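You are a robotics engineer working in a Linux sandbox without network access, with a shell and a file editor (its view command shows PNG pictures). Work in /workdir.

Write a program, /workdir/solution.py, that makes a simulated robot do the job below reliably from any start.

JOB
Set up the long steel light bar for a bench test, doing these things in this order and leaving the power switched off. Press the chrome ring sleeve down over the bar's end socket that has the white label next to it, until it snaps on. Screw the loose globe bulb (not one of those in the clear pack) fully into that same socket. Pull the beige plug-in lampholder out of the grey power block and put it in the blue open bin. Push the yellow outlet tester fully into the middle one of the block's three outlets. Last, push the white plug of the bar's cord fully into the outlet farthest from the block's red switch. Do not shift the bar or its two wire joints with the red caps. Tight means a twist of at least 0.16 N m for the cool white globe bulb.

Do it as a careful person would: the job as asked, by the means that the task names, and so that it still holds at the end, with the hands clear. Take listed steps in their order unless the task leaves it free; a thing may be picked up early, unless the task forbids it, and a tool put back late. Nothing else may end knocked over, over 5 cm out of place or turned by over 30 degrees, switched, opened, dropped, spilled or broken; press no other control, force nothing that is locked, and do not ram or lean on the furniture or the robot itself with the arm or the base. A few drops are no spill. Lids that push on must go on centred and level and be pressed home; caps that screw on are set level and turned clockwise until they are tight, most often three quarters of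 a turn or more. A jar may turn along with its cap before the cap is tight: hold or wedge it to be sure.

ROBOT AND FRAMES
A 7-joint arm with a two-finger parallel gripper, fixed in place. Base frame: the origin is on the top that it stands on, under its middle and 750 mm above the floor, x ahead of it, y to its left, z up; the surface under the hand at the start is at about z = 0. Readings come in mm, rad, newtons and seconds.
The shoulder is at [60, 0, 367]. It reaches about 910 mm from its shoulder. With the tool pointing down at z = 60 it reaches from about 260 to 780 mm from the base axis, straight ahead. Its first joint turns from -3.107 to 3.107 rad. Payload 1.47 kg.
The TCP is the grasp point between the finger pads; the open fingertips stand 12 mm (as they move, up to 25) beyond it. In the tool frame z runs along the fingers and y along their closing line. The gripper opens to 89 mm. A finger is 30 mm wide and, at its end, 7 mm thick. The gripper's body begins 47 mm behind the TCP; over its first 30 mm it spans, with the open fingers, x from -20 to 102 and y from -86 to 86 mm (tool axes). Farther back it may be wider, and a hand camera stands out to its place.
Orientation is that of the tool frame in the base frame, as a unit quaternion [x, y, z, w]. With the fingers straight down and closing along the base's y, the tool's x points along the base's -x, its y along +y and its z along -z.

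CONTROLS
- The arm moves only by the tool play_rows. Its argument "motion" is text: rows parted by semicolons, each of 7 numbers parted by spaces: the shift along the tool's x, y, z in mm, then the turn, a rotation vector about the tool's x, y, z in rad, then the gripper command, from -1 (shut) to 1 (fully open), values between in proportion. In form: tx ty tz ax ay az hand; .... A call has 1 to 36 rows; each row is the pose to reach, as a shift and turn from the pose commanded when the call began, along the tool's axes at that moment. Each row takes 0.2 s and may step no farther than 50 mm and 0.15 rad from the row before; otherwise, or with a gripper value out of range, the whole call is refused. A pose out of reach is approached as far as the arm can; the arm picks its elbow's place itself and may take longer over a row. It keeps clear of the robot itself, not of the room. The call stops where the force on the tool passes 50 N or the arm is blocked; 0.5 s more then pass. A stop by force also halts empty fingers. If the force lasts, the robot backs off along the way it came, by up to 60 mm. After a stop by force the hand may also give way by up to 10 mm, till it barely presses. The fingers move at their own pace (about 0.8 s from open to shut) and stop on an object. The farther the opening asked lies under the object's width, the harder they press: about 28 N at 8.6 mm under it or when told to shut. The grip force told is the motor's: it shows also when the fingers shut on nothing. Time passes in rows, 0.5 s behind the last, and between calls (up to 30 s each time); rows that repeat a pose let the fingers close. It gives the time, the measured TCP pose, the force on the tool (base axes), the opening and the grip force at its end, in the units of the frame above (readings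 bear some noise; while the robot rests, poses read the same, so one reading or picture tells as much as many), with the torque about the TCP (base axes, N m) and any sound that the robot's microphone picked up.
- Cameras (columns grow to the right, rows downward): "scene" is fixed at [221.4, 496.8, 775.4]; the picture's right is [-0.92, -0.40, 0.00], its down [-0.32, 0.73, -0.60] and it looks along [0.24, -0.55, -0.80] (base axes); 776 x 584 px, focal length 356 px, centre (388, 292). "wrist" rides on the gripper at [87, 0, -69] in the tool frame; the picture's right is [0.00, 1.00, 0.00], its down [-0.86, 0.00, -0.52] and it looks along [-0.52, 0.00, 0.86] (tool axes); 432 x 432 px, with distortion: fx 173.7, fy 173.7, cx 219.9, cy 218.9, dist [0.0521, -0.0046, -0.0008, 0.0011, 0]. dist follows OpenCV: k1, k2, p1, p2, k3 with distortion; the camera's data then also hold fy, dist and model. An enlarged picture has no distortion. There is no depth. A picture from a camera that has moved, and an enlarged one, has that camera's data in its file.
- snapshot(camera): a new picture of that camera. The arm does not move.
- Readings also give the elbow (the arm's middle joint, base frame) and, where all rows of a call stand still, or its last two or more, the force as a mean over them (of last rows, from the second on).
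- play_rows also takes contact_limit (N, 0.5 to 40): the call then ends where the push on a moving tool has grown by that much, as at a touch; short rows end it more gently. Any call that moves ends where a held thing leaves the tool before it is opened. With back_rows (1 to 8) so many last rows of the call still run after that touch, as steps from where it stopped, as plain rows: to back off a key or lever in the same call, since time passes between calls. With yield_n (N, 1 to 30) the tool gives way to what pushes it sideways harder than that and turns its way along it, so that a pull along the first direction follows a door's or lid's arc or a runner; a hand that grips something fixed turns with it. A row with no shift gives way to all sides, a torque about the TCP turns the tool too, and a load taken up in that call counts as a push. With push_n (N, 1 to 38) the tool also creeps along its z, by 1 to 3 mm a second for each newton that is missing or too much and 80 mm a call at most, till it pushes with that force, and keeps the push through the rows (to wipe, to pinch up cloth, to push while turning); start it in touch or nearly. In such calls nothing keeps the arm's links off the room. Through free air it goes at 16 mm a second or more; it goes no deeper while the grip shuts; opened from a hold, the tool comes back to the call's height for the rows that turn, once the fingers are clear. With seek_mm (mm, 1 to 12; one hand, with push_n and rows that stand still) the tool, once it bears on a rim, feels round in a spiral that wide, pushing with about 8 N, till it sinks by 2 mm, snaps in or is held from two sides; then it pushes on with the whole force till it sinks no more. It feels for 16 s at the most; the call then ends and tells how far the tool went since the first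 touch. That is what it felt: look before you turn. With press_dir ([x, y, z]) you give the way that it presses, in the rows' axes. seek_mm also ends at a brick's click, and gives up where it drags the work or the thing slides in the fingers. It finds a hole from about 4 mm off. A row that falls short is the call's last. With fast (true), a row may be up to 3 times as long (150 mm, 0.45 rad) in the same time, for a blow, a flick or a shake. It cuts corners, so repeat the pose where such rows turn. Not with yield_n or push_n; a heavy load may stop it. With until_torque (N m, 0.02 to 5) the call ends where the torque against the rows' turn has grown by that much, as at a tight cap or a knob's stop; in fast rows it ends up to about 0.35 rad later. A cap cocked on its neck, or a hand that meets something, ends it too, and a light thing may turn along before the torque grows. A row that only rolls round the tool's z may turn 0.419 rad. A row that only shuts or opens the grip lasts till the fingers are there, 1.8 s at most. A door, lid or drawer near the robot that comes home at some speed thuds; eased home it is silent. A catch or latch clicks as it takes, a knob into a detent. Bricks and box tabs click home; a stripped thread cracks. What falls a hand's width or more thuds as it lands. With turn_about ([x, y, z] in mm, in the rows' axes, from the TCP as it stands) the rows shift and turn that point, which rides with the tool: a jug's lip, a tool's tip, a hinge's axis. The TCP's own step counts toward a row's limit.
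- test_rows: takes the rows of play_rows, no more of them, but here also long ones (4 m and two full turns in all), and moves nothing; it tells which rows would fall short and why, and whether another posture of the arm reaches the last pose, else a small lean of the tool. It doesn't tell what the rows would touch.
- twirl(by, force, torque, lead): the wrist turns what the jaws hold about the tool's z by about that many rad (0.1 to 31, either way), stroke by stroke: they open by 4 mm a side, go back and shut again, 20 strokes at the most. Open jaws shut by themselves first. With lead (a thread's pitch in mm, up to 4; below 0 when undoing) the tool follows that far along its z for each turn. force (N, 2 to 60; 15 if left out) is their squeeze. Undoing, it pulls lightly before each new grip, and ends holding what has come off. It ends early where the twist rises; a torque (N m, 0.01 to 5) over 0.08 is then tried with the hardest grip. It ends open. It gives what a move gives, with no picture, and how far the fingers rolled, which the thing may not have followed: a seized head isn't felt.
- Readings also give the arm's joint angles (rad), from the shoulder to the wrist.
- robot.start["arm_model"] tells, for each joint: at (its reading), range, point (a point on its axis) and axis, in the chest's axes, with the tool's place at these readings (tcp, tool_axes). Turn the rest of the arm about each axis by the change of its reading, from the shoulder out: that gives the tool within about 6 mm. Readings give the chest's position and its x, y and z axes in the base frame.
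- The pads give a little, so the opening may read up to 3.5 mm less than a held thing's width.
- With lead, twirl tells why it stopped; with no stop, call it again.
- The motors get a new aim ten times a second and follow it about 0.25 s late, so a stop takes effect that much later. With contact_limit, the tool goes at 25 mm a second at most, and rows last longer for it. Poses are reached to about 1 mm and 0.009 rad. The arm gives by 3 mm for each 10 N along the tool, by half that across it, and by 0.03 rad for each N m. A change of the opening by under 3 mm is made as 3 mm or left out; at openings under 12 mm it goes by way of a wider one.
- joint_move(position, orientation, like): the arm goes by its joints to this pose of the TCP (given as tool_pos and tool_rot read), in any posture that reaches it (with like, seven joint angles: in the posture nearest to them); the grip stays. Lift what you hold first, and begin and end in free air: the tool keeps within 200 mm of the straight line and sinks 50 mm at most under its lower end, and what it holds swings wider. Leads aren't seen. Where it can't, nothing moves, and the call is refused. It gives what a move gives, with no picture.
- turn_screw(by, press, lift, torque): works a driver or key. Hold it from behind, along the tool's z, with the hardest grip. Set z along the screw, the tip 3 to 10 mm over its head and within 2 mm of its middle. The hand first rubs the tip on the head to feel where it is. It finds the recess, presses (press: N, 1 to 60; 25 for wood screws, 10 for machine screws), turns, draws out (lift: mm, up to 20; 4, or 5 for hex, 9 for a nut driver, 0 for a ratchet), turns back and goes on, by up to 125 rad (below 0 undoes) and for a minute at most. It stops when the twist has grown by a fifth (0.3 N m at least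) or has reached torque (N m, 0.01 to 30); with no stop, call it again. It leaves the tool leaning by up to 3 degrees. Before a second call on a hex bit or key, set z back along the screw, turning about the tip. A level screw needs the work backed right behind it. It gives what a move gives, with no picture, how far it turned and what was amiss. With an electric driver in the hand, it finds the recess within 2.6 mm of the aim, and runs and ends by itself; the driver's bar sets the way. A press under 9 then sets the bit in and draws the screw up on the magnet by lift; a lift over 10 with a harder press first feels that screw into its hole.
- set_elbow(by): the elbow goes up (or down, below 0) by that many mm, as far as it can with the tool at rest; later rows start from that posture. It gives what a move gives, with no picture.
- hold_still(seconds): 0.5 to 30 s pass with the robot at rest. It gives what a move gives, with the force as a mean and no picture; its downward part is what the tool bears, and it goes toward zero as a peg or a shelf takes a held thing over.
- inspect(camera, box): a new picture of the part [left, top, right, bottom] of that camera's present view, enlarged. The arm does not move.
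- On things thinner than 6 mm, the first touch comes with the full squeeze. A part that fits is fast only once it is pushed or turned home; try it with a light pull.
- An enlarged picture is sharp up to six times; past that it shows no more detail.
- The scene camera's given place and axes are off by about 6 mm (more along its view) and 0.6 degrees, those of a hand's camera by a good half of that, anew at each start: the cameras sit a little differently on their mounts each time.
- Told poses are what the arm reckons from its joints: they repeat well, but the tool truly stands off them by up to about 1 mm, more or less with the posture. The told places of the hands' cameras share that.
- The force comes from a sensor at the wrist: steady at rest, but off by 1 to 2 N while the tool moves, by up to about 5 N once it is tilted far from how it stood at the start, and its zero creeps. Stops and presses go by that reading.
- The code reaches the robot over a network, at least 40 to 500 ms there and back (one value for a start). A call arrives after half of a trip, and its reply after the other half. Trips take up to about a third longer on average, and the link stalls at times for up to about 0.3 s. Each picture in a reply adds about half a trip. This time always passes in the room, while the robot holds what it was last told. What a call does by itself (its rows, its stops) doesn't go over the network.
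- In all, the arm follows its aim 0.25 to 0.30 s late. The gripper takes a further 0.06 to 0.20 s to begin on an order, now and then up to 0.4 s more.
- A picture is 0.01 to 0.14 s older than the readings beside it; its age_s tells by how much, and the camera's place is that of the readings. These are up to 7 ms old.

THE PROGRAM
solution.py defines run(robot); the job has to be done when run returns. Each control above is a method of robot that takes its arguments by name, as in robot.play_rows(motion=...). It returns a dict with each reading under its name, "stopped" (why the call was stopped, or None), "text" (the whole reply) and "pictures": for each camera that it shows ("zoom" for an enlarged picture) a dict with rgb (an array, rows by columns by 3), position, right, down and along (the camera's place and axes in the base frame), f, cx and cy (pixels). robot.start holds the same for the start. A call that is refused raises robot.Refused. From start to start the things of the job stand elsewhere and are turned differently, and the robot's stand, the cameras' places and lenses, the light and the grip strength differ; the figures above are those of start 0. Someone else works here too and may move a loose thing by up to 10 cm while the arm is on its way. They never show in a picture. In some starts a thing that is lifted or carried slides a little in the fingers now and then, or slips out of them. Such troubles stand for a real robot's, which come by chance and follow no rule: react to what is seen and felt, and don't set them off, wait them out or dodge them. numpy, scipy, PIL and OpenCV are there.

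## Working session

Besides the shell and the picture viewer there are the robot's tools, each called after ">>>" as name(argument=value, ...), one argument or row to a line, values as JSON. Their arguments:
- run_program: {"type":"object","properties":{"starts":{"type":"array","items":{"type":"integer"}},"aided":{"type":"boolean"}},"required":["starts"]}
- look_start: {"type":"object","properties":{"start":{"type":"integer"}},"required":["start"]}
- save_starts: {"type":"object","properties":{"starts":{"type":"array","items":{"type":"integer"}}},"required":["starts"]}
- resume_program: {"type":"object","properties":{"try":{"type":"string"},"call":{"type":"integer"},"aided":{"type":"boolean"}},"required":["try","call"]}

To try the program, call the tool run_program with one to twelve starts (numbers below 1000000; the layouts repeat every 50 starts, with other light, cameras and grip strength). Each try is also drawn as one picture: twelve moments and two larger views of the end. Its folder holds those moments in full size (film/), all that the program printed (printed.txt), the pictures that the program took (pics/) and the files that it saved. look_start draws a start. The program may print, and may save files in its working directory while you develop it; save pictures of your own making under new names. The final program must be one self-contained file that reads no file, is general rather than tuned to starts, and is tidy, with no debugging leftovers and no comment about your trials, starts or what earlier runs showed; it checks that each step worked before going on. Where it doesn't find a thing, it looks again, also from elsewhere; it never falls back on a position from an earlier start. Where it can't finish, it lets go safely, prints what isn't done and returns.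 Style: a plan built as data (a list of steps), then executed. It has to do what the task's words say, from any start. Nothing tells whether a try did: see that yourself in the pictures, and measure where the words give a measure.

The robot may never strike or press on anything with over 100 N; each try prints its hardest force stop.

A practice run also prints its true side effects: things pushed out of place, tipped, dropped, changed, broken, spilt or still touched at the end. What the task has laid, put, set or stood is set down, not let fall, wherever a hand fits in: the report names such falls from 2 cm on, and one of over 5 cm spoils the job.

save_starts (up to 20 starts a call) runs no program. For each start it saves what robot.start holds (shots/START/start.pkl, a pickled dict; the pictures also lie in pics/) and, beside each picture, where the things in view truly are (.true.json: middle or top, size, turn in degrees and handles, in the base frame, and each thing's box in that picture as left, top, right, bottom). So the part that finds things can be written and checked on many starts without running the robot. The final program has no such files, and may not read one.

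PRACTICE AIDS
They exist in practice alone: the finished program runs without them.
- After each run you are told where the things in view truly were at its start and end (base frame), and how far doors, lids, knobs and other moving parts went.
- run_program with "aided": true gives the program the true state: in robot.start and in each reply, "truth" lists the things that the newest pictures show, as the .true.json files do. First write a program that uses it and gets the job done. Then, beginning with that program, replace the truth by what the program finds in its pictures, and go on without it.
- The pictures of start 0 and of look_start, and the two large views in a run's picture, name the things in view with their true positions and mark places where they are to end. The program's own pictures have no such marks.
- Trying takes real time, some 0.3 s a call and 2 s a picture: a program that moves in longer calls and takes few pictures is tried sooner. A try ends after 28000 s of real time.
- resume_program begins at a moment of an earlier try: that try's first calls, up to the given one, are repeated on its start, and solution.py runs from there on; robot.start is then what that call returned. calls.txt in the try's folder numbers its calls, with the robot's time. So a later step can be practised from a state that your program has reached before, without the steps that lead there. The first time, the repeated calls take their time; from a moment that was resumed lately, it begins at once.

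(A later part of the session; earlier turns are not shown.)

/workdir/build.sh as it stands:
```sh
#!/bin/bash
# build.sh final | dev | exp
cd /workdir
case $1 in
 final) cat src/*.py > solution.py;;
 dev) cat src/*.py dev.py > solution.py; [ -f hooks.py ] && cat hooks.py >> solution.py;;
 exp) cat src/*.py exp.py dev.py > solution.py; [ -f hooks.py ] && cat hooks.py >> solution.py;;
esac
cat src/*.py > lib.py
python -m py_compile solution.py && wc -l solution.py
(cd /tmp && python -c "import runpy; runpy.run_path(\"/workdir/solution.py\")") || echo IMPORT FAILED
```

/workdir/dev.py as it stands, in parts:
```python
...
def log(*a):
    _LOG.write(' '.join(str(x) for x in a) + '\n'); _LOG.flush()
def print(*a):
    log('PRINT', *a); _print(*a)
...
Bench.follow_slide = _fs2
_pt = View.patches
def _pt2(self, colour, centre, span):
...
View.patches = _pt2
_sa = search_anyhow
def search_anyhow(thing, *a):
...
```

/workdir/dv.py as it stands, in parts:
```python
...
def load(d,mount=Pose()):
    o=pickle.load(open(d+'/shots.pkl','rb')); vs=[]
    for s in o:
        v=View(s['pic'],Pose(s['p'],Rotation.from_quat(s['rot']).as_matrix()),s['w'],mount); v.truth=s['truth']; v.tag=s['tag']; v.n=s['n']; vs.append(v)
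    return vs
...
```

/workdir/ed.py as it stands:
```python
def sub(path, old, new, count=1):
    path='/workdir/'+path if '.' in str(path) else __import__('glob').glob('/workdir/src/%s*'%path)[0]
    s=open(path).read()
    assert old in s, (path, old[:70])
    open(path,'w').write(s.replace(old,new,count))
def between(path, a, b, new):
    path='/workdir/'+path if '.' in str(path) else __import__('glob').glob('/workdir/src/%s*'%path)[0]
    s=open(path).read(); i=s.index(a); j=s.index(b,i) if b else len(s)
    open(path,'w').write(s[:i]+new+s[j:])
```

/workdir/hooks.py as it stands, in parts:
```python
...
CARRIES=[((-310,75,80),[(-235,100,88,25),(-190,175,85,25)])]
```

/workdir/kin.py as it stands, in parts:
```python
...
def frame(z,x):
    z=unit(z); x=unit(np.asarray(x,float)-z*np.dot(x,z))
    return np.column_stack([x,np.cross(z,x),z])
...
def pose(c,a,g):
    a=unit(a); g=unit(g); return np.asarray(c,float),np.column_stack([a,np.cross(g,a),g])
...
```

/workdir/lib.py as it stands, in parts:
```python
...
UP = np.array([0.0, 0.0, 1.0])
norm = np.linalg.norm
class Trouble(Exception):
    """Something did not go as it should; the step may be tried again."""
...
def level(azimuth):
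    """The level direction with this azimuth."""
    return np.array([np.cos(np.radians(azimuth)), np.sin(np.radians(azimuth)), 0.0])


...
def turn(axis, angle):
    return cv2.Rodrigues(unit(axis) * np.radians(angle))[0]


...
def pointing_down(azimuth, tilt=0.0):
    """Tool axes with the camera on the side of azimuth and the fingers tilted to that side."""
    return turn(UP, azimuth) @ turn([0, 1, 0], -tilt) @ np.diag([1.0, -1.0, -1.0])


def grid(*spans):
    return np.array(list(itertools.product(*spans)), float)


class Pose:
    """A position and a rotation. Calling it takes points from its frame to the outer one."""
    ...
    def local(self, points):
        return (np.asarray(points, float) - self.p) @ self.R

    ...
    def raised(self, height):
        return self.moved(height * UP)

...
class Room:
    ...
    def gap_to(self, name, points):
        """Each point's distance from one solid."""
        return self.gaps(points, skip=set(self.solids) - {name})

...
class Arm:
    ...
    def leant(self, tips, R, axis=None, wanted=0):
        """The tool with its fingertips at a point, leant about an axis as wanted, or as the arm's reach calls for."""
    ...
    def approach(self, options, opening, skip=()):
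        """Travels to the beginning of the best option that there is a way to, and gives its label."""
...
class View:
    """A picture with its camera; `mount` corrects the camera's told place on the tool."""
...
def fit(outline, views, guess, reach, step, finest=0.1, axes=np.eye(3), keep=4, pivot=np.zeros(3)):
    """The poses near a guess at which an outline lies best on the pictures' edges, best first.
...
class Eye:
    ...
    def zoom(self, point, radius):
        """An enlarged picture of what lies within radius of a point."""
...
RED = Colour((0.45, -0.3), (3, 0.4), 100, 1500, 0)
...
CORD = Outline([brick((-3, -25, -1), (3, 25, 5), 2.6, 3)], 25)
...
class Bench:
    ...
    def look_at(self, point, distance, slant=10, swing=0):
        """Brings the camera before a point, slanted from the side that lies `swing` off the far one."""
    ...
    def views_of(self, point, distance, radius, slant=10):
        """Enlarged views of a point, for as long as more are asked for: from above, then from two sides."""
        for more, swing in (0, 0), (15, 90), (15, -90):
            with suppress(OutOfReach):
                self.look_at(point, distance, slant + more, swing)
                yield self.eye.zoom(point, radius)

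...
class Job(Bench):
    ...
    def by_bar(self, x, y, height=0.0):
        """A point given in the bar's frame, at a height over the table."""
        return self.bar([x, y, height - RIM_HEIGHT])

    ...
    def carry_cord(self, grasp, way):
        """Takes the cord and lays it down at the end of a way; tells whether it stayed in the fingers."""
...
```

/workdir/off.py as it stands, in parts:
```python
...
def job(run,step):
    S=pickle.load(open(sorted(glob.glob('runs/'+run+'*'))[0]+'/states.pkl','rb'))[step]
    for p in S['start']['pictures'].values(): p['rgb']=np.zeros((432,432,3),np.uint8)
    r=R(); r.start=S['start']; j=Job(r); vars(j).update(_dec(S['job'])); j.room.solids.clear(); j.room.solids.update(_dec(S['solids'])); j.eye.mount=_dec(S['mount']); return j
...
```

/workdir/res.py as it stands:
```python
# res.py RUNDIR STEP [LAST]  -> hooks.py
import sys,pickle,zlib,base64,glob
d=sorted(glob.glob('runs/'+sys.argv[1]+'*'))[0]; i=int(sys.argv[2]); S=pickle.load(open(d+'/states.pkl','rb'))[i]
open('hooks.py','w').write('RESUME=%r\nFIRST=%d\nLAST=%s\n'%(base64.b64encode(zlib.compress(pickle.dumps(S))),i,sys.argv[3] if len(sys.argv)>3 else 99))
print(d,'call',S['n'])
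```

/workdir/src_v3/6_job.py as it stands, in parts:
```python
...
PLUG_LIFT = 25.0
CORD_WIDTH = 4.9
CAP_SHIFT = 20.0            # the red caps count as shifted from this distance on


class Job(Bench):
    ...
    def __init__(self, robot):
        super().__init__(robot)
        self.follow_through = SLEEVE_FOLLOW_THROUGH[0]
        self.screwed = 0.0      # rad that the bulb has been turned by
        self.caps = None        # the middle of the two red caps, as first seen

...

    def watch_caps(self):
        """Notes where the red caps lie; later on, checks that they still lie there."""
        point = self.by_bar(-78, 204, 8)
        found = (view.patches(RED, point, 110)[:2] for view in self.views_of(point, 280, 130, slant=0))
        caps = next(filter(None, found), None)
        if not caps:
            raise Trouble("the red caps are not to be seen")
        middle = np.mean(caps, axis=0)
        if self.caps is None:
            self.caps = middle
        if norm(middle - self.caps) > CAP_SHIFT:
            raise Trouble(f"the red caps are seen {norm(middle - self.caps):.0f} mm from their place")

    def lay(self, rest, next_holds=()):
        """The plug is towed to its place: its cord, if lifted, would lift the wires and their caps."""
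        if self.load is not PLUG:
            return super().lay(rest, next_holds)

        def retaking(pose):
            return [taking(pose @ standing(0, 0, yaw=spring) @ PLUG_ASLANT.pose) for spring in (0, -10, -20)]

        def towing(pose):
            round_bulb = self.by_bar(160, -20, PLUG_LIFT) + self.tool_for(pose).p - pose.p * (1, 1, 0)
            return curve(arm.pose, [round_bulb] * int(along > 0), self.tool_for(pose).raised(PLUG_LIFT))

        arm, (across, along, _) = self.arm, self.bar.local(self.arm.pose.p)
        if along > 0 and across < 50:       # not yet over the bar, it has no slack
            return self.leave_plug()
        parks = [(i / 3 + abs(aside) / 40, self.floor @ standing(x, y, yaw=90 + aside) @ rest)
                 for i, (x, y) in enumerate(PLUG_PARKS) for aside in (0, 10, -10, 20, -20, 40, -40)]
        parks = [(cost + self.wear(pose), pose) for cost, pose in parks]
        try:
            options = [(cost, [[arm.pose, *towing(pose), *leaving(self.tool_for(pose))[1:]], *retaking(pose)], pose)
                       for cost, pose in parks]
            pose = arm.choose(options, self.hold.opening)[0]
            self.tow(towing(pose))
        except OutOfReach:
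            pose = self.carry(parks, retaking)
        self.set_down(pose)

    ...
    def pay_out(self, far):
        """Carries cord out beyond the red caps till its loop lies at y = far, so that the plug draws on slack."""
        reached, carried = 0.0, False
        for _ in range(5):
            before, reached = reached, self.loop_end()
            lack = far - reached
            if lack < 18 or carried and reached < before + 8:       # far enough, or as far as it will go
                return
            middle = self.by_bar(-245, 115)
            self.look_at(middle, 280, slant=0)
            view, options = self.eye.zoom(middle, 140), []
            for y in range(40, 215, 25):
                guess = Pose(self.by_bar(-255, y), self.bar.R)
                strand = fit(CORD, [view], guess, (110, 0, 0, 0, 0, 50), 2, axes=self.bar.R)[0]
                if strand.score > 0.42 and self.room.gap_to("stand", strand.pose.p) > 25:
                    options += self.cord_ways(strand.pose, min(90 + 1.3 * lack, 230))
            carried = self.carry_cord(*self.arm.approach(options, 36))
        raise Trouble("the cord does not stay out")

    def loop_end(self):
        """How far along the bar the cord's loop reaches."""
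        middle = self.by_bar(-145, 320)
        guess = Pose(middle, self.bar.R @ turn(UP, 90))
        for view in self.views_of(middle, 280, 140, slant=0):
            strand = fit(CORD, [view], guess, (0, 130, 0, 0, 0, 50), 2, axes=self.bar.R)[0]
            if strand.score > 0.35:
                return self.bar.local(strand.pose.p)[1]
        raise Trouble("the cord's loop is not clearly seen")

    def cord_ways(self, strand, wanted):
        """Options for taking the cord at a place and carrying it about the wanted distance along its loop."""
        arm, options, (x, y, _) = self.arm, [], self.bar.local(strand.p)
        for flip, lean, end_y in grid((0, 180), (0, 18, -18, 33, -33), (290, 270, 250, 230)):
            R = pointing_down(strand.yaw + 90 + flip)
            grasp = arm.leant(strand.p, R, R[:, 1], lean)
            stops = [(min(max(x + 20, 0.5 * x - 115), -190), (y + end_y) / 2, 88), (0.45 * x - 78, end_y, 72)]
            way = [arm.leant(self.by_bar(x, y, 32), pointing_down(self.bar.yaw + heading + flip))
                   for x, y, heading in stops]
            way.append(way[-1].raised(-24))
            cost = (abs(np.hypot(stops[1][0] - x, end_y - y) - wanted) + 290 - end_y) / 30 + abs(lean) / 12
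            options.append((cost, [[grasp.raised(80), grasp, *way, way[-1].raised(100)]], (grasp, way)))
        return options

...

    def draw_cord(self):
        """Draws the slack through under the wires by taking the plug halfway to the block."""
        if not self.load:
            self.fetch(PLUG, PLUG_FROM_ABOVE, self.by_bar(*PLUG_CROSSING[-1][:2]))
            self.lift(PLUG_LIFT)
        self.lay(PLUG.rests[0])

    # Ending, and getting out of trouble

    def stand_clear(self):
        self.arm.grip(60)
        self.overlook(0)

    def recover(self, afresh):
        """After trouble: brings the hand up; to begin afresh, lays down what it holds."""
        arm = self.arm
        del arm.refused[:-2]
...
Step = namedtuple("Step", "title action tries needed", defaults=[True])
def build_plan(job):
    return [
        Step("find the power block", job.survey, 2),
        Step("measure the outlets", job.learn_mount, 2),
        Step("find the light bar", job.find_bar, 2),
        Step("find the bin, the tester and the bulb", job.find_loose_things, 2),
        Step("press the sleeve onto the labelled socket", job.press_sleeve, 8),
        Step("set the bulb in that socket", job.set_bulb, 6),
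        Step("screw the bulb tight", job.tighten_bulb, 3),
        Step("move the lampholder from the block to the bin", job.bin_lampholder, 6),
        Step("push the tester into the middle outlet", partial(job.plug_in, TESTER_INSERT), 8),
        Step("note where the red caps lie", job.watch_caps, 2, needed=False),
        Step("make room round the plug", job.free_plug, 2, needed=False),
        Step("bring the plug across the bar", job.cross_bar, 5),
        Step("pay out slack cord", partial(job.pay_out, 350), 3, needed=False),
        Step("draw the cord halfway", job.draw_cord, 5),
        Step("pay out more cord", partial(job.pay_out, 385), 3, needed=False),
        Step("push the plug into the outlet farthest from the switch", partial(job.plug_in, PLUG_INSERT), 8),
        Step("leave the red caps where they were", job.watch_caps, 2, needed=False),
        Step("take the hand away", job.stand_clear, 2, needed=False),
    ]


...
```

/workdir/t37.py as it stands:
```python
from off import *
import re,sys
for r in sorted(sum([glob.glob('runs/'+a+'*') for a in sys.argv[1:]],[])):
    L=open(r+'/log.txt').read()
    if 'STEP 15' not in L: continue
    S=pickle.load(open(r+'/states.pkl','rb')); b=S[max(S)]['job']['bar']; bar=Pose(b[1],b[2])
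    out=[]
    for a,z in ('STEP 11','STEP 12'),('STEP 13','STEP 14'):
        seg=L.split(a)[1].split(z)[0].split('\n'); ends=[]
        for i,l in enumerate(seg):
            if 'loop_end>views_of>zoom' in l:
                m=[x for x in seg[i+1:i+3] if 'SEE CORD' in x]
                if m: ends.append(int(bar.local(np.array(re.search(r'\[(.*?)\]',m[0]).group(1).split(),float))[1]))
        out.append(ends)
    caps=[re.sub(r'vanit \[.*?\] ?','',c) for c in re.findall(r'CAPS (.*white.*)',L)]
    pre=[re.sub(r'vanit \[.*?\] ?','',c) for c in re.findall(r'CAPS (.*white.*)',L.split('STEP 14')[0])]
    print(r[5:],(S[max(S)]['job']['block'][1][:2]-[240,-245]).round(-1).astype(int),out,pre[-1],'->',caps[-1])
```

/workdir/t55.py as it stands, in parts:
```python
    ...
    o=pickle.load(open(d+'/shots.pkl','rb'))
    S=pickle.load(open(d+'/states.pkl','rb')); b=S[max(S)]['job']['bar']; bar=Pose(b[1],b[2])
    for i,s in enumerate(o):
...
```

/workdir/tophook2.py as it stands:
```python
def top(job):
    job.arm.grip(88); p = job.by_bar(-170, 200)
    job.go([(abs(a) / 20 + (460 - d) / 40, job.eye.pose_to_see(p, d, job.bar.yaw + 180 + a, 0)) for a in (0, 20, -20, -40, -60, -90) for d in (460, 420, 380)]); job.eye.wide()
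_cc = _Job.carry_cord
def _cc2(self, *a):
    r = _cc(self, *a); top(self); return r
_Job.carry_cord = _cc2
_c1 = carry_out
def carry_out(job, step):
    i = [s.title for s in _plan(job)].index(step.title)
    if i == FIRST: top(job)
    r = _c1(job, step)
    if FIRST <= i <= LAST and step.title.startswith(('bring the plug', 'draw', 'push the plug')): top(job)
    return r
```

>>> resume_program(
  try="088_start253",
  call=417,
  aided=true,
)

```text
start 253: the program ran to its end; ended at 937 s after 99 calls; force stops 1, the hardest at 50 N; side effects: none; picture: runs/092_start253/film.png
truly, at the start (base frame, mm): fourth lampholder middle [279.0, 203.0, 17.0], turned to 0.0 degrees (shut -2.0, open 2.0); plug-in lampholder middle [240.0, -295.0, 53.0], turned -90.0 degrees; outlet tester middle [328.0, -91.0, 14.0], turned -107.0 degrees; middle bench outlet middle [240.0, -245.0, 31.0], turned -90.0 degrees; extension cord plug middle [71.0, 320.0, 8.0], turned -91.0 degrees; left bench outlet middle [240.0, -195.0, 31.0], turned -90.0 degrees; packed mirror middle [623.0, 357.0, 280.0], turned -90.0 degrees; cool white globe bulb middle [440.0, 50.0, 50.0], turned -90.0 degrees; chrome socket sleeve middle [448.0, 277.0, 11.0], turned -90.0 degrees; mounting crossbar middle [375.0, 209.0, 1.0], turned -111.0 degrees; desk lamp shade middle [382.0, 556.0, 403.0], turned to -0.0 degrees (shut 0.0, open 30.0); black lead middle [251.0, 362.0, 34.0]; third lampholder middle [264.0, 347.0, 17.0], turned to 0.0 degrees (shut -2.0, open 2.0); white lead middle [244.0, 366.0, 30.0]; split cord end middle [188.0, 288.0, 2.0], turned -90.0 degrees; extension cord middle [169.0, 252.0, 5.0]
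truly, at the end (base frame, mm): outlet tester middle [236.0, -245.0, 59.0], turned -90.0 degrees; black lead middle [249.0, 353.0, 34.0]; white lead middle [246.0, 358.0, 30.0]; black wire splice middle [174.0, 367.0, 7.0], turned -101.0 degrees; wire nut middle [164.0, 369.0, 7.0], turned -101.0 degrees; wire nut middle [162.0, 355.0, 7.0], turned -121.0 degrees; white wire splice middle [171.0, 350.0, 7.0], turned -121.0 degrees; third lampholder middle [267.0, 350.0, 17.0], turned to 0.0 degrees (shut -2.0, open 2.0); green ground screw middle [244.0, 444.0, 3.0], turned -84.0 degrees; live cord tail middle [203.0, 316.0, 4.0]; vanity light bar middle [259.0, 422.0, 10.0], turned -84.0 degrees; neutral cord tail middle [192.0, 307.0, 3.0]; second lampholder middle [251.0, 494.0, 17.0], turned to -0.0 degrees (shut -2.0, open 2.0); split cord end middle [189.0, 260.0, 2.0], turned -120.0 degrees; cool white globe bulb middle [283.0, 206.0, 66.0], turned -91.0 degrees; extension cord middle [167.0, 172.0, 14.0]
truly, parts that move: fourth lampholder turns from -2 (shut) to 2 (open) degrees: 0 at the start, 0 to 0 on the way, 0 at the end; desk lamp shade turns from 0 (shut) to 30 (open) degrees: -0 at the start, -0 to -0 on the way, -0 at the end; third lampholder turns from -2 (shut) to 2 (open) degrees: 0 at the start, 0 to 0 on the way, 0 at the end; second lampholder turns from -2 (shut) to 2 (open) degrees: -0 at the start, -0 to -0 on the way, -0 at the end; power block switch turns from -12 (shut) to 12 (open) degrees: -12 at the start, -12 to -12 on the way, -12 at the end; dimmer knob turns from -135 (shut) to 135 (open) degrees: 135 at the start, 135 to 135 on the way, 135 at the end
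While trying to leave the red caps where they were: the red caps are seen 45 mm from their place.
While trying to leave the red caps where they were: the red caps are seen 45 mm from their place.
Not done: leave the red caps where they were
```

```bash
cd /workdir && python t55.py 092; grep "NOTE\|CAPS b" runs/092*/log.txt
```

```text
NOTE strand [-316.3   76.1  -41.5] 73.69746425356095
   CAPS black [-11, -44] vanit [2, 3] white [-2, -35]
NOTE caps [164.6 363.9]
   CAPS black [-11, -44] vanit [2, 3] white [-2, -35]
NOTE caps [164.7 363.6]
```

View /workdir/v/s.png

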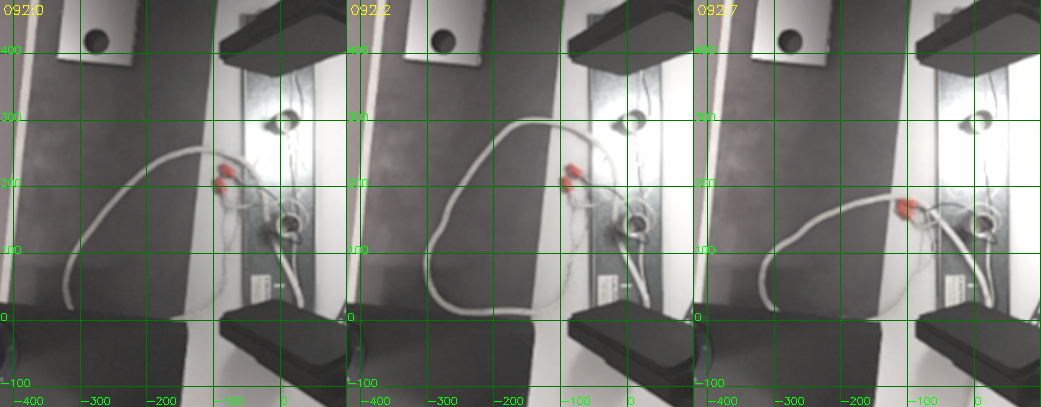

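```bash
cd /workdir && cat > tidyhook.py <<'E'
_wc = _Job.watch_caps
def _manual(self):
    _wc(self)
    for (gx, gy, gh), (dx, dy, dh) in CARRIES:
        middle = self.by_bar(gx, gy + 20)
        self.look_at(middle, 280, slant=0)
        view = self.eye.zoom(middle, 140)
        guess = Pose(self.by_bar(gx, gy), self.bar.R @ turn(UP, gh - 90))
        strand = fit(CORD, [view], guess, (70, 0, 0, 0, 0, 50), 2, axes=guess.R)[0].pose
        log('NOTE strand', self.bar.local(strand.p), strand.yaw - self.bar.yaw + 90)
        arm, options = self.arm, []
        for flip, lean in grid((0, 180), (0, 18, -18, 33, -33)):
            R = pointing_down(strand.yaw + 90 + flip)
            grasp = arm.leant(strand.p, R, R[:, 1], lean)
            end = Pose(grasp.p + self.bar.R @ (dx, dy, 0), turn(UP, dh) @ grasp.R)
            way = [end.raised(10), end.raised(3)]
            options.append((abs(lean) / 12, [[grasp.raised(80), grasp, *way, way[-1].raised(100)]], (grasp, way)))
        self.carry_cord(*self.arm.approach(options, 36))
        with suppress(Trouble): _wc(self)
_Job.watch_caps = _manual
E
python res.py 088_start253 16 16 && cat tophook2.py tidyhook.py >> hooks.py && echo "CARRIES=[((-200,125,130),(25,-30,0)),((-200,105,130),(25,-30,0)),((-200,95,130),(25,-30,0))]" >> hooks.py && ./build.sh dev
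```

```text
runs/088_start253 call 528
2135 solution.py
```

>>> resume_program(
  try="088_start253",
  call=528,
  aided=true,
)

```text
start 253: the program ran to its end; ended at 1042 s after 62 calls; force stops 0; side effects: none; picture: runs/093_start253/film.png
truly, at the start (base frame, mm): fourth lampholder middle [279.0, 203.0, 17.0], turned to 0.0 degrees (shut -2.0, open 2.0); plug-in lampholder middle [240.0, -295.0, 53.0], turned -90.0 degrees; outlet tester middle [328.0, -91.0, 14.0], turned -107.0 degrees; middle bench outlet middle [240.0, -245.0, 31.0], turned -90.0 degrees; extension cord plug middle [71.0, 320.0, 8.0], turned -91.0 degrees; left bench outlet middle [240.0, -195.0, 31.0], turned -90.0 degrees; packed mirror middle [623.0, 357.0, 280.0], turned -90.0 degrees; cool white globe bulb middle [440.0, 50.0, 50.0], turned -90.0 degrees; chrome socket sleeve middle [448.0, 277.0, 11.0], turned -90.0 degrees; mounting crossbar middle [375.0, 209.0, 1.0], turned -111.0 degrees; desk lamp shade middle [382.0, 556.0, 403.0], turned to -0.0 degrees (shut 0.0, open 30.0); black lead middle [251.0, 362.0, 34.0]; third lampholder middle [264.0, 347.0, 17.0], turned to 0.0 degrees (shut -2.0, open 2.0); white lead middle [244.0, 366.0, 30.0]; split cord end middle [188.0, 288.0, 2.0], turned -90.0 degrees; extension cord middle [169.0, 252.0, 5.0]
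truly, at the end (base frame, mm): fourth lampholder middle [283.0, 206.0, 17.0], turned to -0.5 degrees (shut -2.0, open 2.0); plug-in lampholder middle [474.0, -424.0, 33.0], turned -34.0 degrees; neutral cord tail middle [185.0, 339.0, 3.0]; white wire splice middle [178.0, 390.0, 7.0], turned -152.0 degrees; split cord end middle [185.0, 291.0, 3.0], turned -108.0 degrees; wire nut middle [173.0, 399.0, 7.0], turned -152.0 degrees; live cord tail middle [201.0, 351.0, 3.0]; wire nut middle [180.0, 417.0, 7.0], turned -125.0 degrees; extension cord middle [180.0, 214.0, 15.0]; black wire splice middle [188.0, 411.0, 7.0], turned -125.0 degrees; black lead middle [253.0, 364.0, 35.0]; white lead middle [247.0, 370.0, 31.0]; third lampholder middle [267.0, 350.0, 17.0], turned to 0.0 degrees (shut -2.0, open 2.0); cool white globe bulb middle [283.0, 206.0, 66.0], turned -91.0 degrees; green ground screw middle [244.0, 444.0, 3.0], turned -84.0 degrees; vanity light bar middle [259.0, 422.0, 10.0], turned -84.0 degrees
truly, parts that move: fourth lampholder turns from -2 (shut) to 2 (open) degrees: 0 at the start, -0.5 to 0 on the way, -0.5 at the end; desk lamp shade turns from 0 (shut) to 30 (open) degrees: -0 at the start, -0 to -0 on the way, -0 at the end; third lampholder turns from -2 (shut) to 2 (open) degrees: 0 at the start, 0 to 0 on the way, 0 at the end; second lampholder turns from -2 (shut) to 2 (open) degrees: -0 at the start, -0 to -0 on the way, -0 at the end; power block switch turns from -12 (shut) to 12 (open) degrees: -12 at the start, -12 to -12 on the way, -12 at the end; dimmer knob turns from -135 (shut) to 135 (open) degrees: 135 at the start, 135 to 135 on the way, 135 at the end
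While trying to leave the red caps where they were: there is no way to reach it.
While trying to leave the red caps where they were: there is no way to reach it.
Not done: leave the red caps where they were
```

```bash
cd /workdir && python t55.py 093; grep "NOTE\|CAPS b\|PRINT" runs/093*/log.txt | cut -c1-140
```

```text
   CAPS black [4, 0] vanit [2, 3] white [5, 13]
NOTE caps [178.4 413.3]
NOTE strand [-211.8  115.1  -41.5] 133.15126787321952
   CAPS black [3, 1] vanit [2, 3] white [4, 11]
NOTE caps [177.7 412.6]
NOTE strand [-204.6  101.1  -41.5] 137.4484513367007
   CAPS black [2, 0] vanit [2, 3] white [5, 5]
NOTE caps [181.2 419. ] [174.1 400.4]
   CAPS black [2, 0] white [5, 5]
NOTE strand [-205.9   90.   -41.5] 150.0535228295788
PRINT While trying to leave the red caps where they were: there is no way to reach it.
   CAPS black [2, 0] vanit [2, 3] white [5, 5]
NOTE caps [181.1 419. ] [174.1 400.5]
NOTE strand [-227.3  102.1  -41.5] 152.63183290766753
PRINT While trying to leave the red caps where they were: there is no way to reach it.
PRINT Not done: leave the red caps where they were
```

View /workdir/v/s.png

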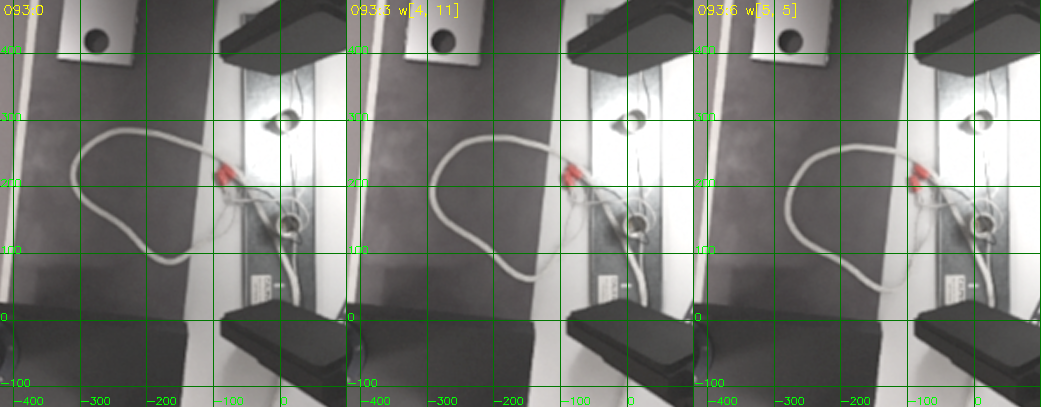

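```bash
cd /workdir && sed -n '140,235p' src/3_eye.py; grep -n "patches" src/*.py; sed -n '/    def choose/,/    def travel/p' src/2_arm.py
```

```text
                if tinted:
                    logs = logs - 0.85 * logs.mean(axis=2, keepdims=True)
                dy, dx = np.gradient(logs, axis=(0, 1))
                xx, yy, xy = (dx * dx).sum(axis=2), (dy * dy).sum(axis=2), (dx * dy).sum(axis=2)
                scale = cv2.dilate(xx + yy, np.ones((5, 5))) + 5 * np.median(xx + yy) + 1e-6
                field = np.dstack([(yy - xx) / scale, -2 * xy / scale, np.ones_like(xx)]) * self.clear[..., None]
            self.fields[tinted, spread] = field.astype(np.float32)
        return self.fields[tinted, spread]

    def agreement(self, outline, places, rotations, slack):
        """For each trial pose: the edge strength along the outline, its length in view and in all."""
        eyes = np.einsum("nji,nj->ni", rotations, self.camera.p - places)
        points, directions, shown = outline.seen_from(eyes)
        turned = rotations.transpose(0, 2, 1)
        points = points @ turned + places[:, None]
        pixels = self.project(points)
        dx, dy = np.moveaxis(unit(self.project(points + 0.1 * directions @ turned) - pixels), 2, 0)
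        spread = slack * self.focal[0] / np.median(norm(eyes, axis=1))
        field = self.edges(outline.tinted, 0 if spread < 0.6 else 2 ** (round(2 * np.log2(spread)) / 2))
        field = cv2.remap(field, pixels.astype(np.float32), None, cv2.INTER_LINEAR)
        weight = shown * field[..., 2]
        strength = field[..., 0] * (dx * dx - dy * dy) + field[..., 1] * 2 * dx * dy
        return (strength * weight).sum(axis=1), weight.sum(axis=1), shown.sum(axis=1)

    def from_above(self, image, centre, span, pitch):
        """An image of this view laid out on a level square round centre, and each cell's place."""
        steps = np.arange(-span, span + pitch, pitch)
        places = centre + np.dstack(np.meshgrid(steps, steps, [0.0], indexing="ij"))
        return cv2.remap(image, self.project(places).astype(np.float32), None, cv2.INTER_LINEAR), places

    def coloured(self, colour):
        """1 where the picture has a colour."""
        logs = self.logs(0.7)
        tints = np.dstack([logs[..., 0] - logs[..., 1], logs[..., 1] - logs[..., 2]])
        tints -= np.clip(np.median(tints, axis=(0, 1)), -0.1, 0.1)
        return np.all((tints > colour.low) & (tints < colour.high), axis=2) * self.clear

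    def shows(self, colour, points):
        """Whether most of these points have a colour within 2 mm of them."""
        size = 2 * int(2 * self.focal[0] / norm(self.camera.p - points[0])) + 3
        near = cv2.dilate(self.coloured(colour), np.ones((size, size)))
        return cv2.remap(near, self.project(points[None]).astype(np.float32), None, cv2.INTER_LINEAR).mean() > 0.6

    def share_within(self, colour, points):
        """Which share of the picture's pixels of a colour lies within the outline round these points."""
        cells = self.coloured(colour)
        inside = cv2.fillConvexPoly(np.zeros_like(cells), cv2.convexHull(self.project(points).astype(np.int32)), 1)
        return (cells * inside).sum() / max(cells.sum(), 1)

    def warmth(self, points):
        """The median of log(green / blue) at these points."""
        logs = cv2.remap(self.logs(0.7), self.project(points[None]).astype(np.float32), None, cv2.INTER_LINEAR)[0]
        return np.median(logs[:, 1] - logs[:, 2])

    def patches(self, colour, centre, span):
        """The middles of the patches of a colour at centre's height, largest first."""
        pitch = span / 200
        cells, places = self.from_above(self.coloured(colour), centre, span, pitch)
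        labels, count = ndimage.label(ndimage.binary_dilation(cells > 0.5, iterations=int(colour.gap / pitch) + 1))
        labels[cells <= 0.5] = 0
        areas = np.bincount(labels.ravel(), minlength=count + 1)[1:] * pitch ** 2
        return [places[labels == i + 1].mean(axis=0)
                for i in np.argsort(-areas) if colour.least < areas[i] < colour.most]


Match = namedtuple("Match", "pose score")


def scores_of(outline, views, places, rotations, slack):
    scores = []
    for first in range(0, len(places), 2000):
        batch = slice(first, first + 2000)
        strength, seen, whole = np.sum([view.agreement(outline, places[batch], rotations[batch], slack)
                                        for view in views], axis=0)
        scores.append(strength / np.maximum(seen, 0.6 * whole / len(views) + 1e-6))
    return np.concatenate(scores)


def fit(outline, views, guess, reach, step, finest=0.1, axes=np.eye(3), keep=4, pivot=np.zeros(3)):
    """The poses near a guess at which an outline lies best on the pictures' edges, best first.

    reach gives how far to search along and about the three axes, which meet in the thing's
    point `pivot`. The search starts with trials `step` apart and narrows down on the `keep` best.
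    """
    scale = np.repeat([1, np.radians(1) * outline.size], 3)
    reach = np.array(reach, float) * scale
    free = reach > 0
    trials = grid(*(np.arange(-np.ceil(r / step), np.ceil(r / step) + 1) * step for r in reach))
    around = grid(*((-1, 0, 1) if f else (0,) for f in free))
    around = around[np.count_nonzero(around, axis=1) <= 3]

    def rated(trials):
        rotations = Rotation.from_rotvec(trials[:, 3:] @ axes.T / outline.size).as_matrix() @ guess.R
        places = guess(pivot) + trials[:, :3] @ axes.T - rotations @ pivot
        return scores_of(outline, views, places, rotations, max(0.55 * step, 0.2)), places, rotations

src/3_eye.py:194:    def patches(self, colour, centre, span):
src/3_eye.py:195:        """The middles of the patches of a colour at centre's height, largest first."""
src/4_things.py:106:        seeds = views[0].patches(thing.colour, middle(thing.spot), span + thing.radius)
src/4_things.py:123:              for view in views for patch in view.patches(thing.colour, centre, 80)[:1]]
src/4_things.py:139:    matches = [match for view in views for seed in view.patches(RED, np.r_[view.camera.p[:2], BLOCK_TOP], 450)
src/6_job.py:414:        found = (view.patches(RED, point, 110)[:2] for view in self.views_of(point, 280, 130, slant=0))
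    def choose(self, options, opening, skip=(), good=0.5):
        """Picks among (penalty, paths, label); gives the label, its very first pose and the posture there.

        Every path of an option has to be within reach. A cost within `good` of
        the best that could still come ends the search.
        """
        best = np.inf, None
        for penalty, paths, label in sorted(options, key=lambda option: option[0]):
            if penalty + good >= best[0]:
                break
            total, postures = penalty, []
            for path in paths:
                cost, q = self.rate(path, opening, skip)
                total += cost / len(paths)
                postures.append(q)
                if total >= best[0]:
                    break
            else:
                best = total, label, paths[0][0], postures[0]
        if best[1] is None:
            raise OutOfReach("there is no way to reach it")
        return best[1:]

    def leant(self, tips, R, axis=None, wanted=0):
        """The tool with its fingertips at a point, leant about an axis as wanted, or as the arm's reach calls for."""
        axis = np.cross(UP, tips - self.kin.shoulder) if axis is None else axis
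        for lean in sorted(range(-60, 61, 3), key=lambda lean: abs(lean - wanted)):
            tool = Pose(tips, turn(axis, lean) @ R).backed(tip_length(18)).raised(15 * abs(level(lean)[1]))
            if 290 < norm(tool.backed(WRIST_LENGTH).p - self.kin.shoulder) < 680:
                break
        return tool

    def travel_gap(self, q):
```

```bash
cd /workdir && python - <<'E'
from ed import *
sub(3,'''    def patches(self, colour, centre, span):
        """The middles of the patches of a colour at centre's height, largest first."""
''','''    def patch_points(self, colour, centre, span):
        """The points of each patch of a colour at centre's height, largest first."""
''')
sub(3,'''        return [places[labels == i + 1].mean(axis=0)
                for i in np.argsort(-areas) if colour.least < areas[i] < colour.most]
''','''        return [places[labels == i + 1] for i in np.argsort(-areas) if colour.least < areas[i] < colour.most]

    def patches(self, colour, centre, span):
        """The middles of those patches."""
        return [points.mean(axis=0) for points in self.patch_points(colour, centre, span)]
''')
E
rm -f hooks.py; ./build.sh dev; grep -n "^RED\|^Colour" src/*.py; cat > t56.py <<'E'
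import pickle,sys,glob,cv2,numpy as np,lib,re
from dv import *
np.set_printoptions(precision=1,suppress=True)
for d in sorted(sum([glob.glob('runs/'+a+'*') for a in sys.argv[1:]],[])):
    o=pickle.load(open(d+'/shots.pkl','rb'))
    S=pickle.load(open(d+'/states.pkl','rb')); b=S[max(S)]['job']['bar']; bar=Pose(b[1],b[2]); first=None
    for i,s in enumerate(o):
        if 'watch_caps' not in s['tag']: continue
        v=View(s['pic'],Pose(s['p'],Rotation.from_quat(s['rot']).as_matrix()),s['w'],Pose(*s.get('mount',())))
        P=v.patch_points(lib.RED,bar([-78,204,8-lib.RIM_HEIGHT]),110)[:2]
        if not P: print(d,'none'); continue
        e=np.percentile(bar.local(np.vstack(P))[:,:2],(3,97),axis=0)
        t={x['name']:x['centre'] for x in s['truth'] or [] if 'splice' in x['name'] and 'centre' in x}
        t=np.array([bar.local(np.array(t[k]))[:2] for k in sorted(t)[::-1]])
        if first is None: first=e,t,[int(len(p)*.3025) for p in P]
        else: print(d[5:],first[2],[int(len(p)*.3025) for p in P],'first',first[0].ravel(),'seen',(e-first[0]).ravel(),'true',(t-first[1]).ravel())
E
python t56.py 088
```

```text
2100 solution.py
src/4_things.py:15:Colour = namedtuple("Colour", "low high least most gap")
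src/4_things.py:16:RED = Colour((0.45, -0.3), (3, 0.4), 100, 1500, 0)
088_start252 [271, 268] [593] first [-97.2 190.6 -70.1 230.4] seen [ 4.3 11.1  0.8  0. ] true [ 5.1 10.5  0.9 -1.1]
088_start253 [279, 276] [579] first [-99.8 190.4 -72.3 230.6] seen [ 6.1 12.   1.9  0.2] true [ 6.3 12.4  2.9 -1.3]
088_start256 [264, 261] [531] first [-95.  191.4 -67.9 231.2] seen [ 3.2 10.6 -0.6 -3.2] true [ 4.2 10.6  0.7 -3.1]
088_start257 [283, 277] [547] first [-96.2 188.8 -69.2 229.4] seen [ 4.1 13.9  0.2  0.6] true [ 4.4 13.6  1.1  0.9]
088_start259 [285, 283] [550] first [-95.4 191.3 -67.8 231.8] seen [ 1.2  6.8 -2.6 -7.1] true [ 1.9  7.8 -1.6 -4.9]
088_start266 [283, 281] [554] first [-98.5 189.2 -71.1 229.7] seen [ 3.8 10.   0.2 -3.2] true [ 4.1 10.6  0.8 -2.1]
088_start267 [267, 266] [547] first [-97.5 190.6 -70.3 230.5] seen [ 1.9  8.4 -1.9 -4.4] true [ 1.9  8.9 -0.4 -4. ]
088_start272 [277, 277] [584] first [-95.4 191.3 -68.2 231.5] seen [ 3.8  9.8 -0.5 -1. ] true [ 4.1  9.6 -0.2 -2. ]
088_start277 [266, 262] [534] first [-94.5 191.7 -67.2 231.3] seen [ 1.5 10.2 -1.5 -4.6] true [ 3.2  9.7 -0.5 -4. ]
088_start281 [280, 278] [536] first [-96.6 189.9 -69.  230.4] seen [ 5.7 15.   1.2  1.2] true [ 5.7 15.5  2.2  1.8]
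```

```bash
cd /workdir && python - <<'E'
from ed import *
between(6,'    def watch_caps(self):','    def lay(self, rest, next_holds=()):','''    def cap_corners(self):
        """The near and the far corner of what the two red caps cover, in the bar's frame; the caps may touch."""
        point = self.by_bar(-78, 204, 8)
        for view in self.views_of(point, 280, 130, slant=0):
            if caps := view.patch_points(RED, point, 110)[:2]:
                corners = np.percentile(self.bar.local(np.vstack(caps))[:, :2], (3, 97), axis=0)
                if norm(corners[1] - corners[0]) > 32:      # more than one cap's length
                    return corners
        raise Trouble("the red caps are not to be seen")

    def note_caps(self):
        self.caps = self.cap_corners()

    def cap_shifts(self):
        """How the near and the far cap have shifted, in the bar's frame."""
        if self.caps is None:
            raise Trouble("it is not known where the red caps lay")
        return self.cap_corners() - self.caps

    def check_caps(self):
        shift = norm(self.cap_shifts(), axis=1).max()
        if shift > CAP_SHIFT:
            raise Trouble(f"a red cap is seen {shift:.0f} mm from its place")

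''')
between(6,'            middle = self.by_bar(-245, 115)','    def loop_end(self):','''            options = [way for strand in self.strands() for way in self.cord_ways(strand, min(90 + 1.3 * lack, 230))]
            carried = self.carry_cord(*self.arm.approach(options, 36))
        raise Trouble("the cord does not stay out")

    def strands(self, slant=0):
        """Places to take the outer strand of the cord's loop, which runs about this far aslant of the bar."""
        middle = self.by_bar(-245, 115)
        self.look_at(middle, 280, slant=0)
        view = self.eye.zoom(middle, 140)
        guesses = [Pose(self.by_bar(-255, y), self.bar.R @ turn(UP, slant)) for y in range(40, 215, 25)]
        matches = [fit(CORD, [view], guess, (110, 0, 0, 0, 0, 50), 2, axes=self.bar.R)[0] for guess in guesses]
        return [pose for pose, score in matches if score > 0.42 and self.room.gap_to("stand", pose.p) > 25]

''')
sub(6,'''    # Ending, and getting out of trouble
''','''    def ease_cord(self):
        """The paid-out loop bends the cord's end against the near red cap, so it is eased back, a little at a time."""
        arm = self.arm
        for _ in range(4):
            near, far = self.cap_shifts()[:, 1]
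            if near < 5 or near + far < 3:      # back in place, or the loop now bears on the far cap
                return
            shift, options = min(4 * near, 40) * level(self.bar.yaw - 50), []
            for strand in self.strands(slant=30):
                for flip, lean in grid((0, 180), CORD_LEANS):
                    R = pointing_down(strand.yaw + 90 + flip)
                    grasp, end = (arm.leant(tips, R, R[:, 1], lean) for tips in (strand.p, strand.p + shift))
                    way = [end.raised(10), end.raised(3)]
                    cost = abs(self.bar.local(strand.p)[1] - 115) / 30 + abs(lean) / 12
                    options.append((cost, [[grasp.raised(80), grasp, *way, end.raised(100)]], (grasp, way)))
            self.carry_cord(*arm.approach(options, 36))

    # Ending, and getting out of trouble
''')
sub(6,'grid((0, 180), (0, 18, -18, 33, -33), (290, 270, 250, 230))','grid((0, 180), CORD_LEANS, (290, 270, 250, 230))')
sub(6,'CORD_WIDTH = 4.9\n','CORD_WIDTH = 4.9\nCORD_LEANS = 0, 18, -18, 33, -33\n')
sub(6,'self.caps = None        # the middle of the two red caps, as first seen','self.caps = None        # where the two red caps lay before the cord was touched')
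sub(6,'job.watch_caps, 2, needed=False),\n        Step("make room','job.note_caps, 2, needed=False),\n        Step("make room')
sub(6,'''        Step("leave the red caps where they were", job.watch_caps, 2, needed=False),''','''        Step("ease the slack cord back", job.ease_cord, 2, needed=False),
        Step("leave the red caps where they were", job.check_caps, 2, needed=False),''')
E
python - <<'E'
s=open('/workdir/dev.py').read()
a=s.index('_pt = View.patches'); b=s.index('_sa = search_anyhow')
s=s[:a]+'''_cs = _Job.cap_shifts
def _cs2(self):
    r = _cs(self); log('NOTE caps seen', r.ravel()); return r
_Job.cap_shifts = _cs2
'''+s[b:]
open('/workdir/dev.py','w').write(s)
E
cat > resc.py <<'E'
# resc.py RUN STEP : resume hook for old runs, with the caps' corners taken from the saved picture
import sys,pickle,zlib,base64,glob,numpy as np,lib
from dv import *
d=sorted(glob.glob('runs/'+sys.argv[1]+'*'))[0]; i=int(sys.argv[2]); S=pickle.load(open(d+'/states.pkl','rb'))[i]
bar=Pose(*S['job']['bar'][1:]); s=[s for s in pickle.load(open(d+'/shots.pkl','rb')) if 'watch_caps' in s['tag']][0]
v=View(s['pic'],Pose(s['p'],Rotation.from_quat(s['rot']).as_matrix()),s['w'],Pose(*s.get('mount',())))
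S['job']['caps']=np.percentile(bar.local(np.vstack(v.patch_points(lib.RED,bar([-78,204,8-lib.RIM_HEIGHT]),110)[:2]))[:,:2],(3,97),axis=0)
open('hooks.py','w').write('RESUME=%r\nFIRST=%d\nLAST=99\n'%(base64.b64encode(zlib.compress(pickle.dumps(S))),i))
print(d,'call',S['n'])
E
./build.sh dev; python resc.py 088_start253 16; ./build.sh dev; awk 'length>120' src/*.py; sed -n '/def pay_out/,/def strands/p' src/6_job.py
```

```text
2130 solution.py
runs/088_start253 call 528
2133 solution.py
    def pay_out(self, far):
        """Carries cord out beyond the red caps till its loop lies at y = far, so that the plug draws on slack."""
        reached, carried = 0.0, False
        for _ in range(5):
            before, reached = reached, self.loop_end()
            lack = far - reached
            if lack < 18 or carried and reached < before + 8:       # far enough, or as far as it will go
                return
            options = [way for strand in self.strands() for way in self.cord_ways(strand, min(90 + 1.3 * lack, 230))]
            carried = self.carry_cord(*self.arm.approach(options, 36))
        raise Trouble("the cord does not stay out")

    def strands(self, slant=0):
```

>>> resume_program(
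  try="088_start253",
  call=528,
  aided=true,
)

```text
start 253: the program ran to its end; ended at 1014 s after 44 calls; force stops 0; side effects: none; picture: runs/094_start253/film.png
truly, at the start (base frame, mm): fourth lampholder middle [279.0, 203.0, 17.0], turned to 0.0 degrees (shut -2.0, open 2.0); plug-in lampholder middle [240.0, -295.0, 53.0], turned -90.0 degrees; outlet tester middle [328.0, -91.0, 14.0], turned -107.0 degrees; middle bench outlet middle [240.0, -245.0, 31.0], turned -90.0 degrees; extension cord plug middle [71.0, 320.0, 8.0], turned -91.0 degrees; left bench outlet middle [240.0, -195.0, 31.0], turned -90.0 degrees; packed mirror middle [623.0, 357.0, 280.0], turned -90.0 degrees; cool white globe bulb middle [440.0, 50.0, 50.0], turned -90.0 degrees; chrome socket sleeve middle [448.0, 277.0, 11.0], turned -90.0 degrees; mounting crossbar middle [375.0, 209.0, 1.0], turned -111.0 degrees; desk lamp shade middle [382.0, 556.0, 403.0], turned to -0.0 degrees (shut 0.0, open 30.0); black lead middle [251.0, 362.0, 34.0]; third lampholder middle [264.0, 347.0, 17.0], turned to 0.0 degrees (shut -2.0, open 2.0); white lead middle [244.0, 366.0, 30.0]; split cord end middle [188.0, 288.0, 2.0], turned -90.0 degrees; extension cord middle [169.0, 252.0, 5.0]
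truly, at the end (base frame, mm): plug-in lampholder middle [474.0, -424.0, 33.0], turned -34.0 degrees; parts bin top [472.0, -422.0, 4.0], turned 176.0 degrees; outlet tester middle [236.0, -245.0, 59.0], turned -90.0 degrees; middle bench outlet middle [240.0, -245.0, 31.0], turned -90.0 degrees; extension cord plug middle [240.0, -195.0, 49.0], turned -90.0 degrees; left bench outlet middle [240.0, -195.0, 31.0], turned -90.0 degrees; cool white globe bulb middle [283.0, 206.0, 66.0], turned -91.0 degrees; battery cap middle [324.0, -177.0, 10.0], turned 99.0 degrees; chrome socket sleeve middle [283.0, 206.0, 33.0], turned -91.0 degrees; mounting crossbar middle [375.0, 209.0, 1.0], turned -111.0 degrees; voltage pen middle [335.0, -250.0, 9.0], turned 99.0 degrees; insulation offcut middle [580.0, -190.0, 16.0], turned 108.0 degrees; insulation offcut middle [606.0, -188.0, 16.0], turned 108.0 degrees; parts dish middle [590.0, -205.0, 21.0], turned -90.0 degrees; insulation offcut middle [602.0, -215.0, 16.0], turned 108.0 degrees; extension cord middle [180.0, 215.0, 15.0]
truly, parts that move: fourth lampholder turns from -2 (shut) to 2 (open) degrees: 0 at the start, -0.5 to 0 on the way, -0.5 at the end; desk lamp shade turns from 0 (shut) to 30 (open) degrees: -0 at the start, -0 to -0 on the way, -0 at the end; third lampholder turns from -2 (shut) to 2 (open) degrees: 0 at the start, 0 to 0 on the way, 0 at the end; voltage pen button slides from 0 (shut) to 2 (open) mm: -0 at the start, -0 to -0 on the way, -0 at the end; second lampholder turns from -2 (shut) to 2 (open) degrees: -0 at the start, -0 to -0 on the way, -0 at the end
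The job is done.
```

```bash
cd /workdir && grep "NOTE\|CAPS b\|PRINT\|STEP" runs/094*/log.txt | cut -c1-100 | uniq; sed -i 's/if "STEP 15" not in L/if "STEP 15" not in L/' t37.py; cat sm.sh; rm -f hooks.py; ./build.sh dev; cp -r src src_v4
```

```text
STEP 16 ease the slack cord back after call 528
   CAPS black [4, 0] white [5, 13]
NOTE caps seen [ 6.1 11.8  1.8  0. ]
   CAPS black [3, 1] white [4, 11]
NOTE caps seen [5.8 9.9 1.5 0.1]
   CAPS black [2, 1] white [5, 6]
NOTE caps seen [5.4 5.  0.9 0.2]
STEP 17 leave the red caps where they were after call 566
   CAPS black [2, 1] white [5, 6]
NOTE caps seen [5.6 4.9 0.9 0.2]
STEP 18 take the hand away after call 568
PRINT The job is done.
#!/bin/bash
# sm.sh RUNPREFIX : one block per start
for d in /workdir/runs/$1*; do
  echo "== $(basename $d) calls $(grep -c '^#' $d/log.txt) t$(grep -oE ' t[0-9]+ ' $d/log.txt | tail -1 | tr -d ' t') $(grep CPU $d/log.txt | cut -c1-8) $(grep 'NOTE scr' $d/log.txt | cut -c6-) refused $(grep -c REFUSED $d/log.txt) | $(grep CAPS $d/log.txt | tail -1 | cut -c9-)"
  grep PRINT $d/log.txt | sed -E 's/PRINT (While trying to )?//' | cut -c1-${W:-140} | uniq -c | sed 's/^ *1 /  /'
done
2130 solution.py
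```

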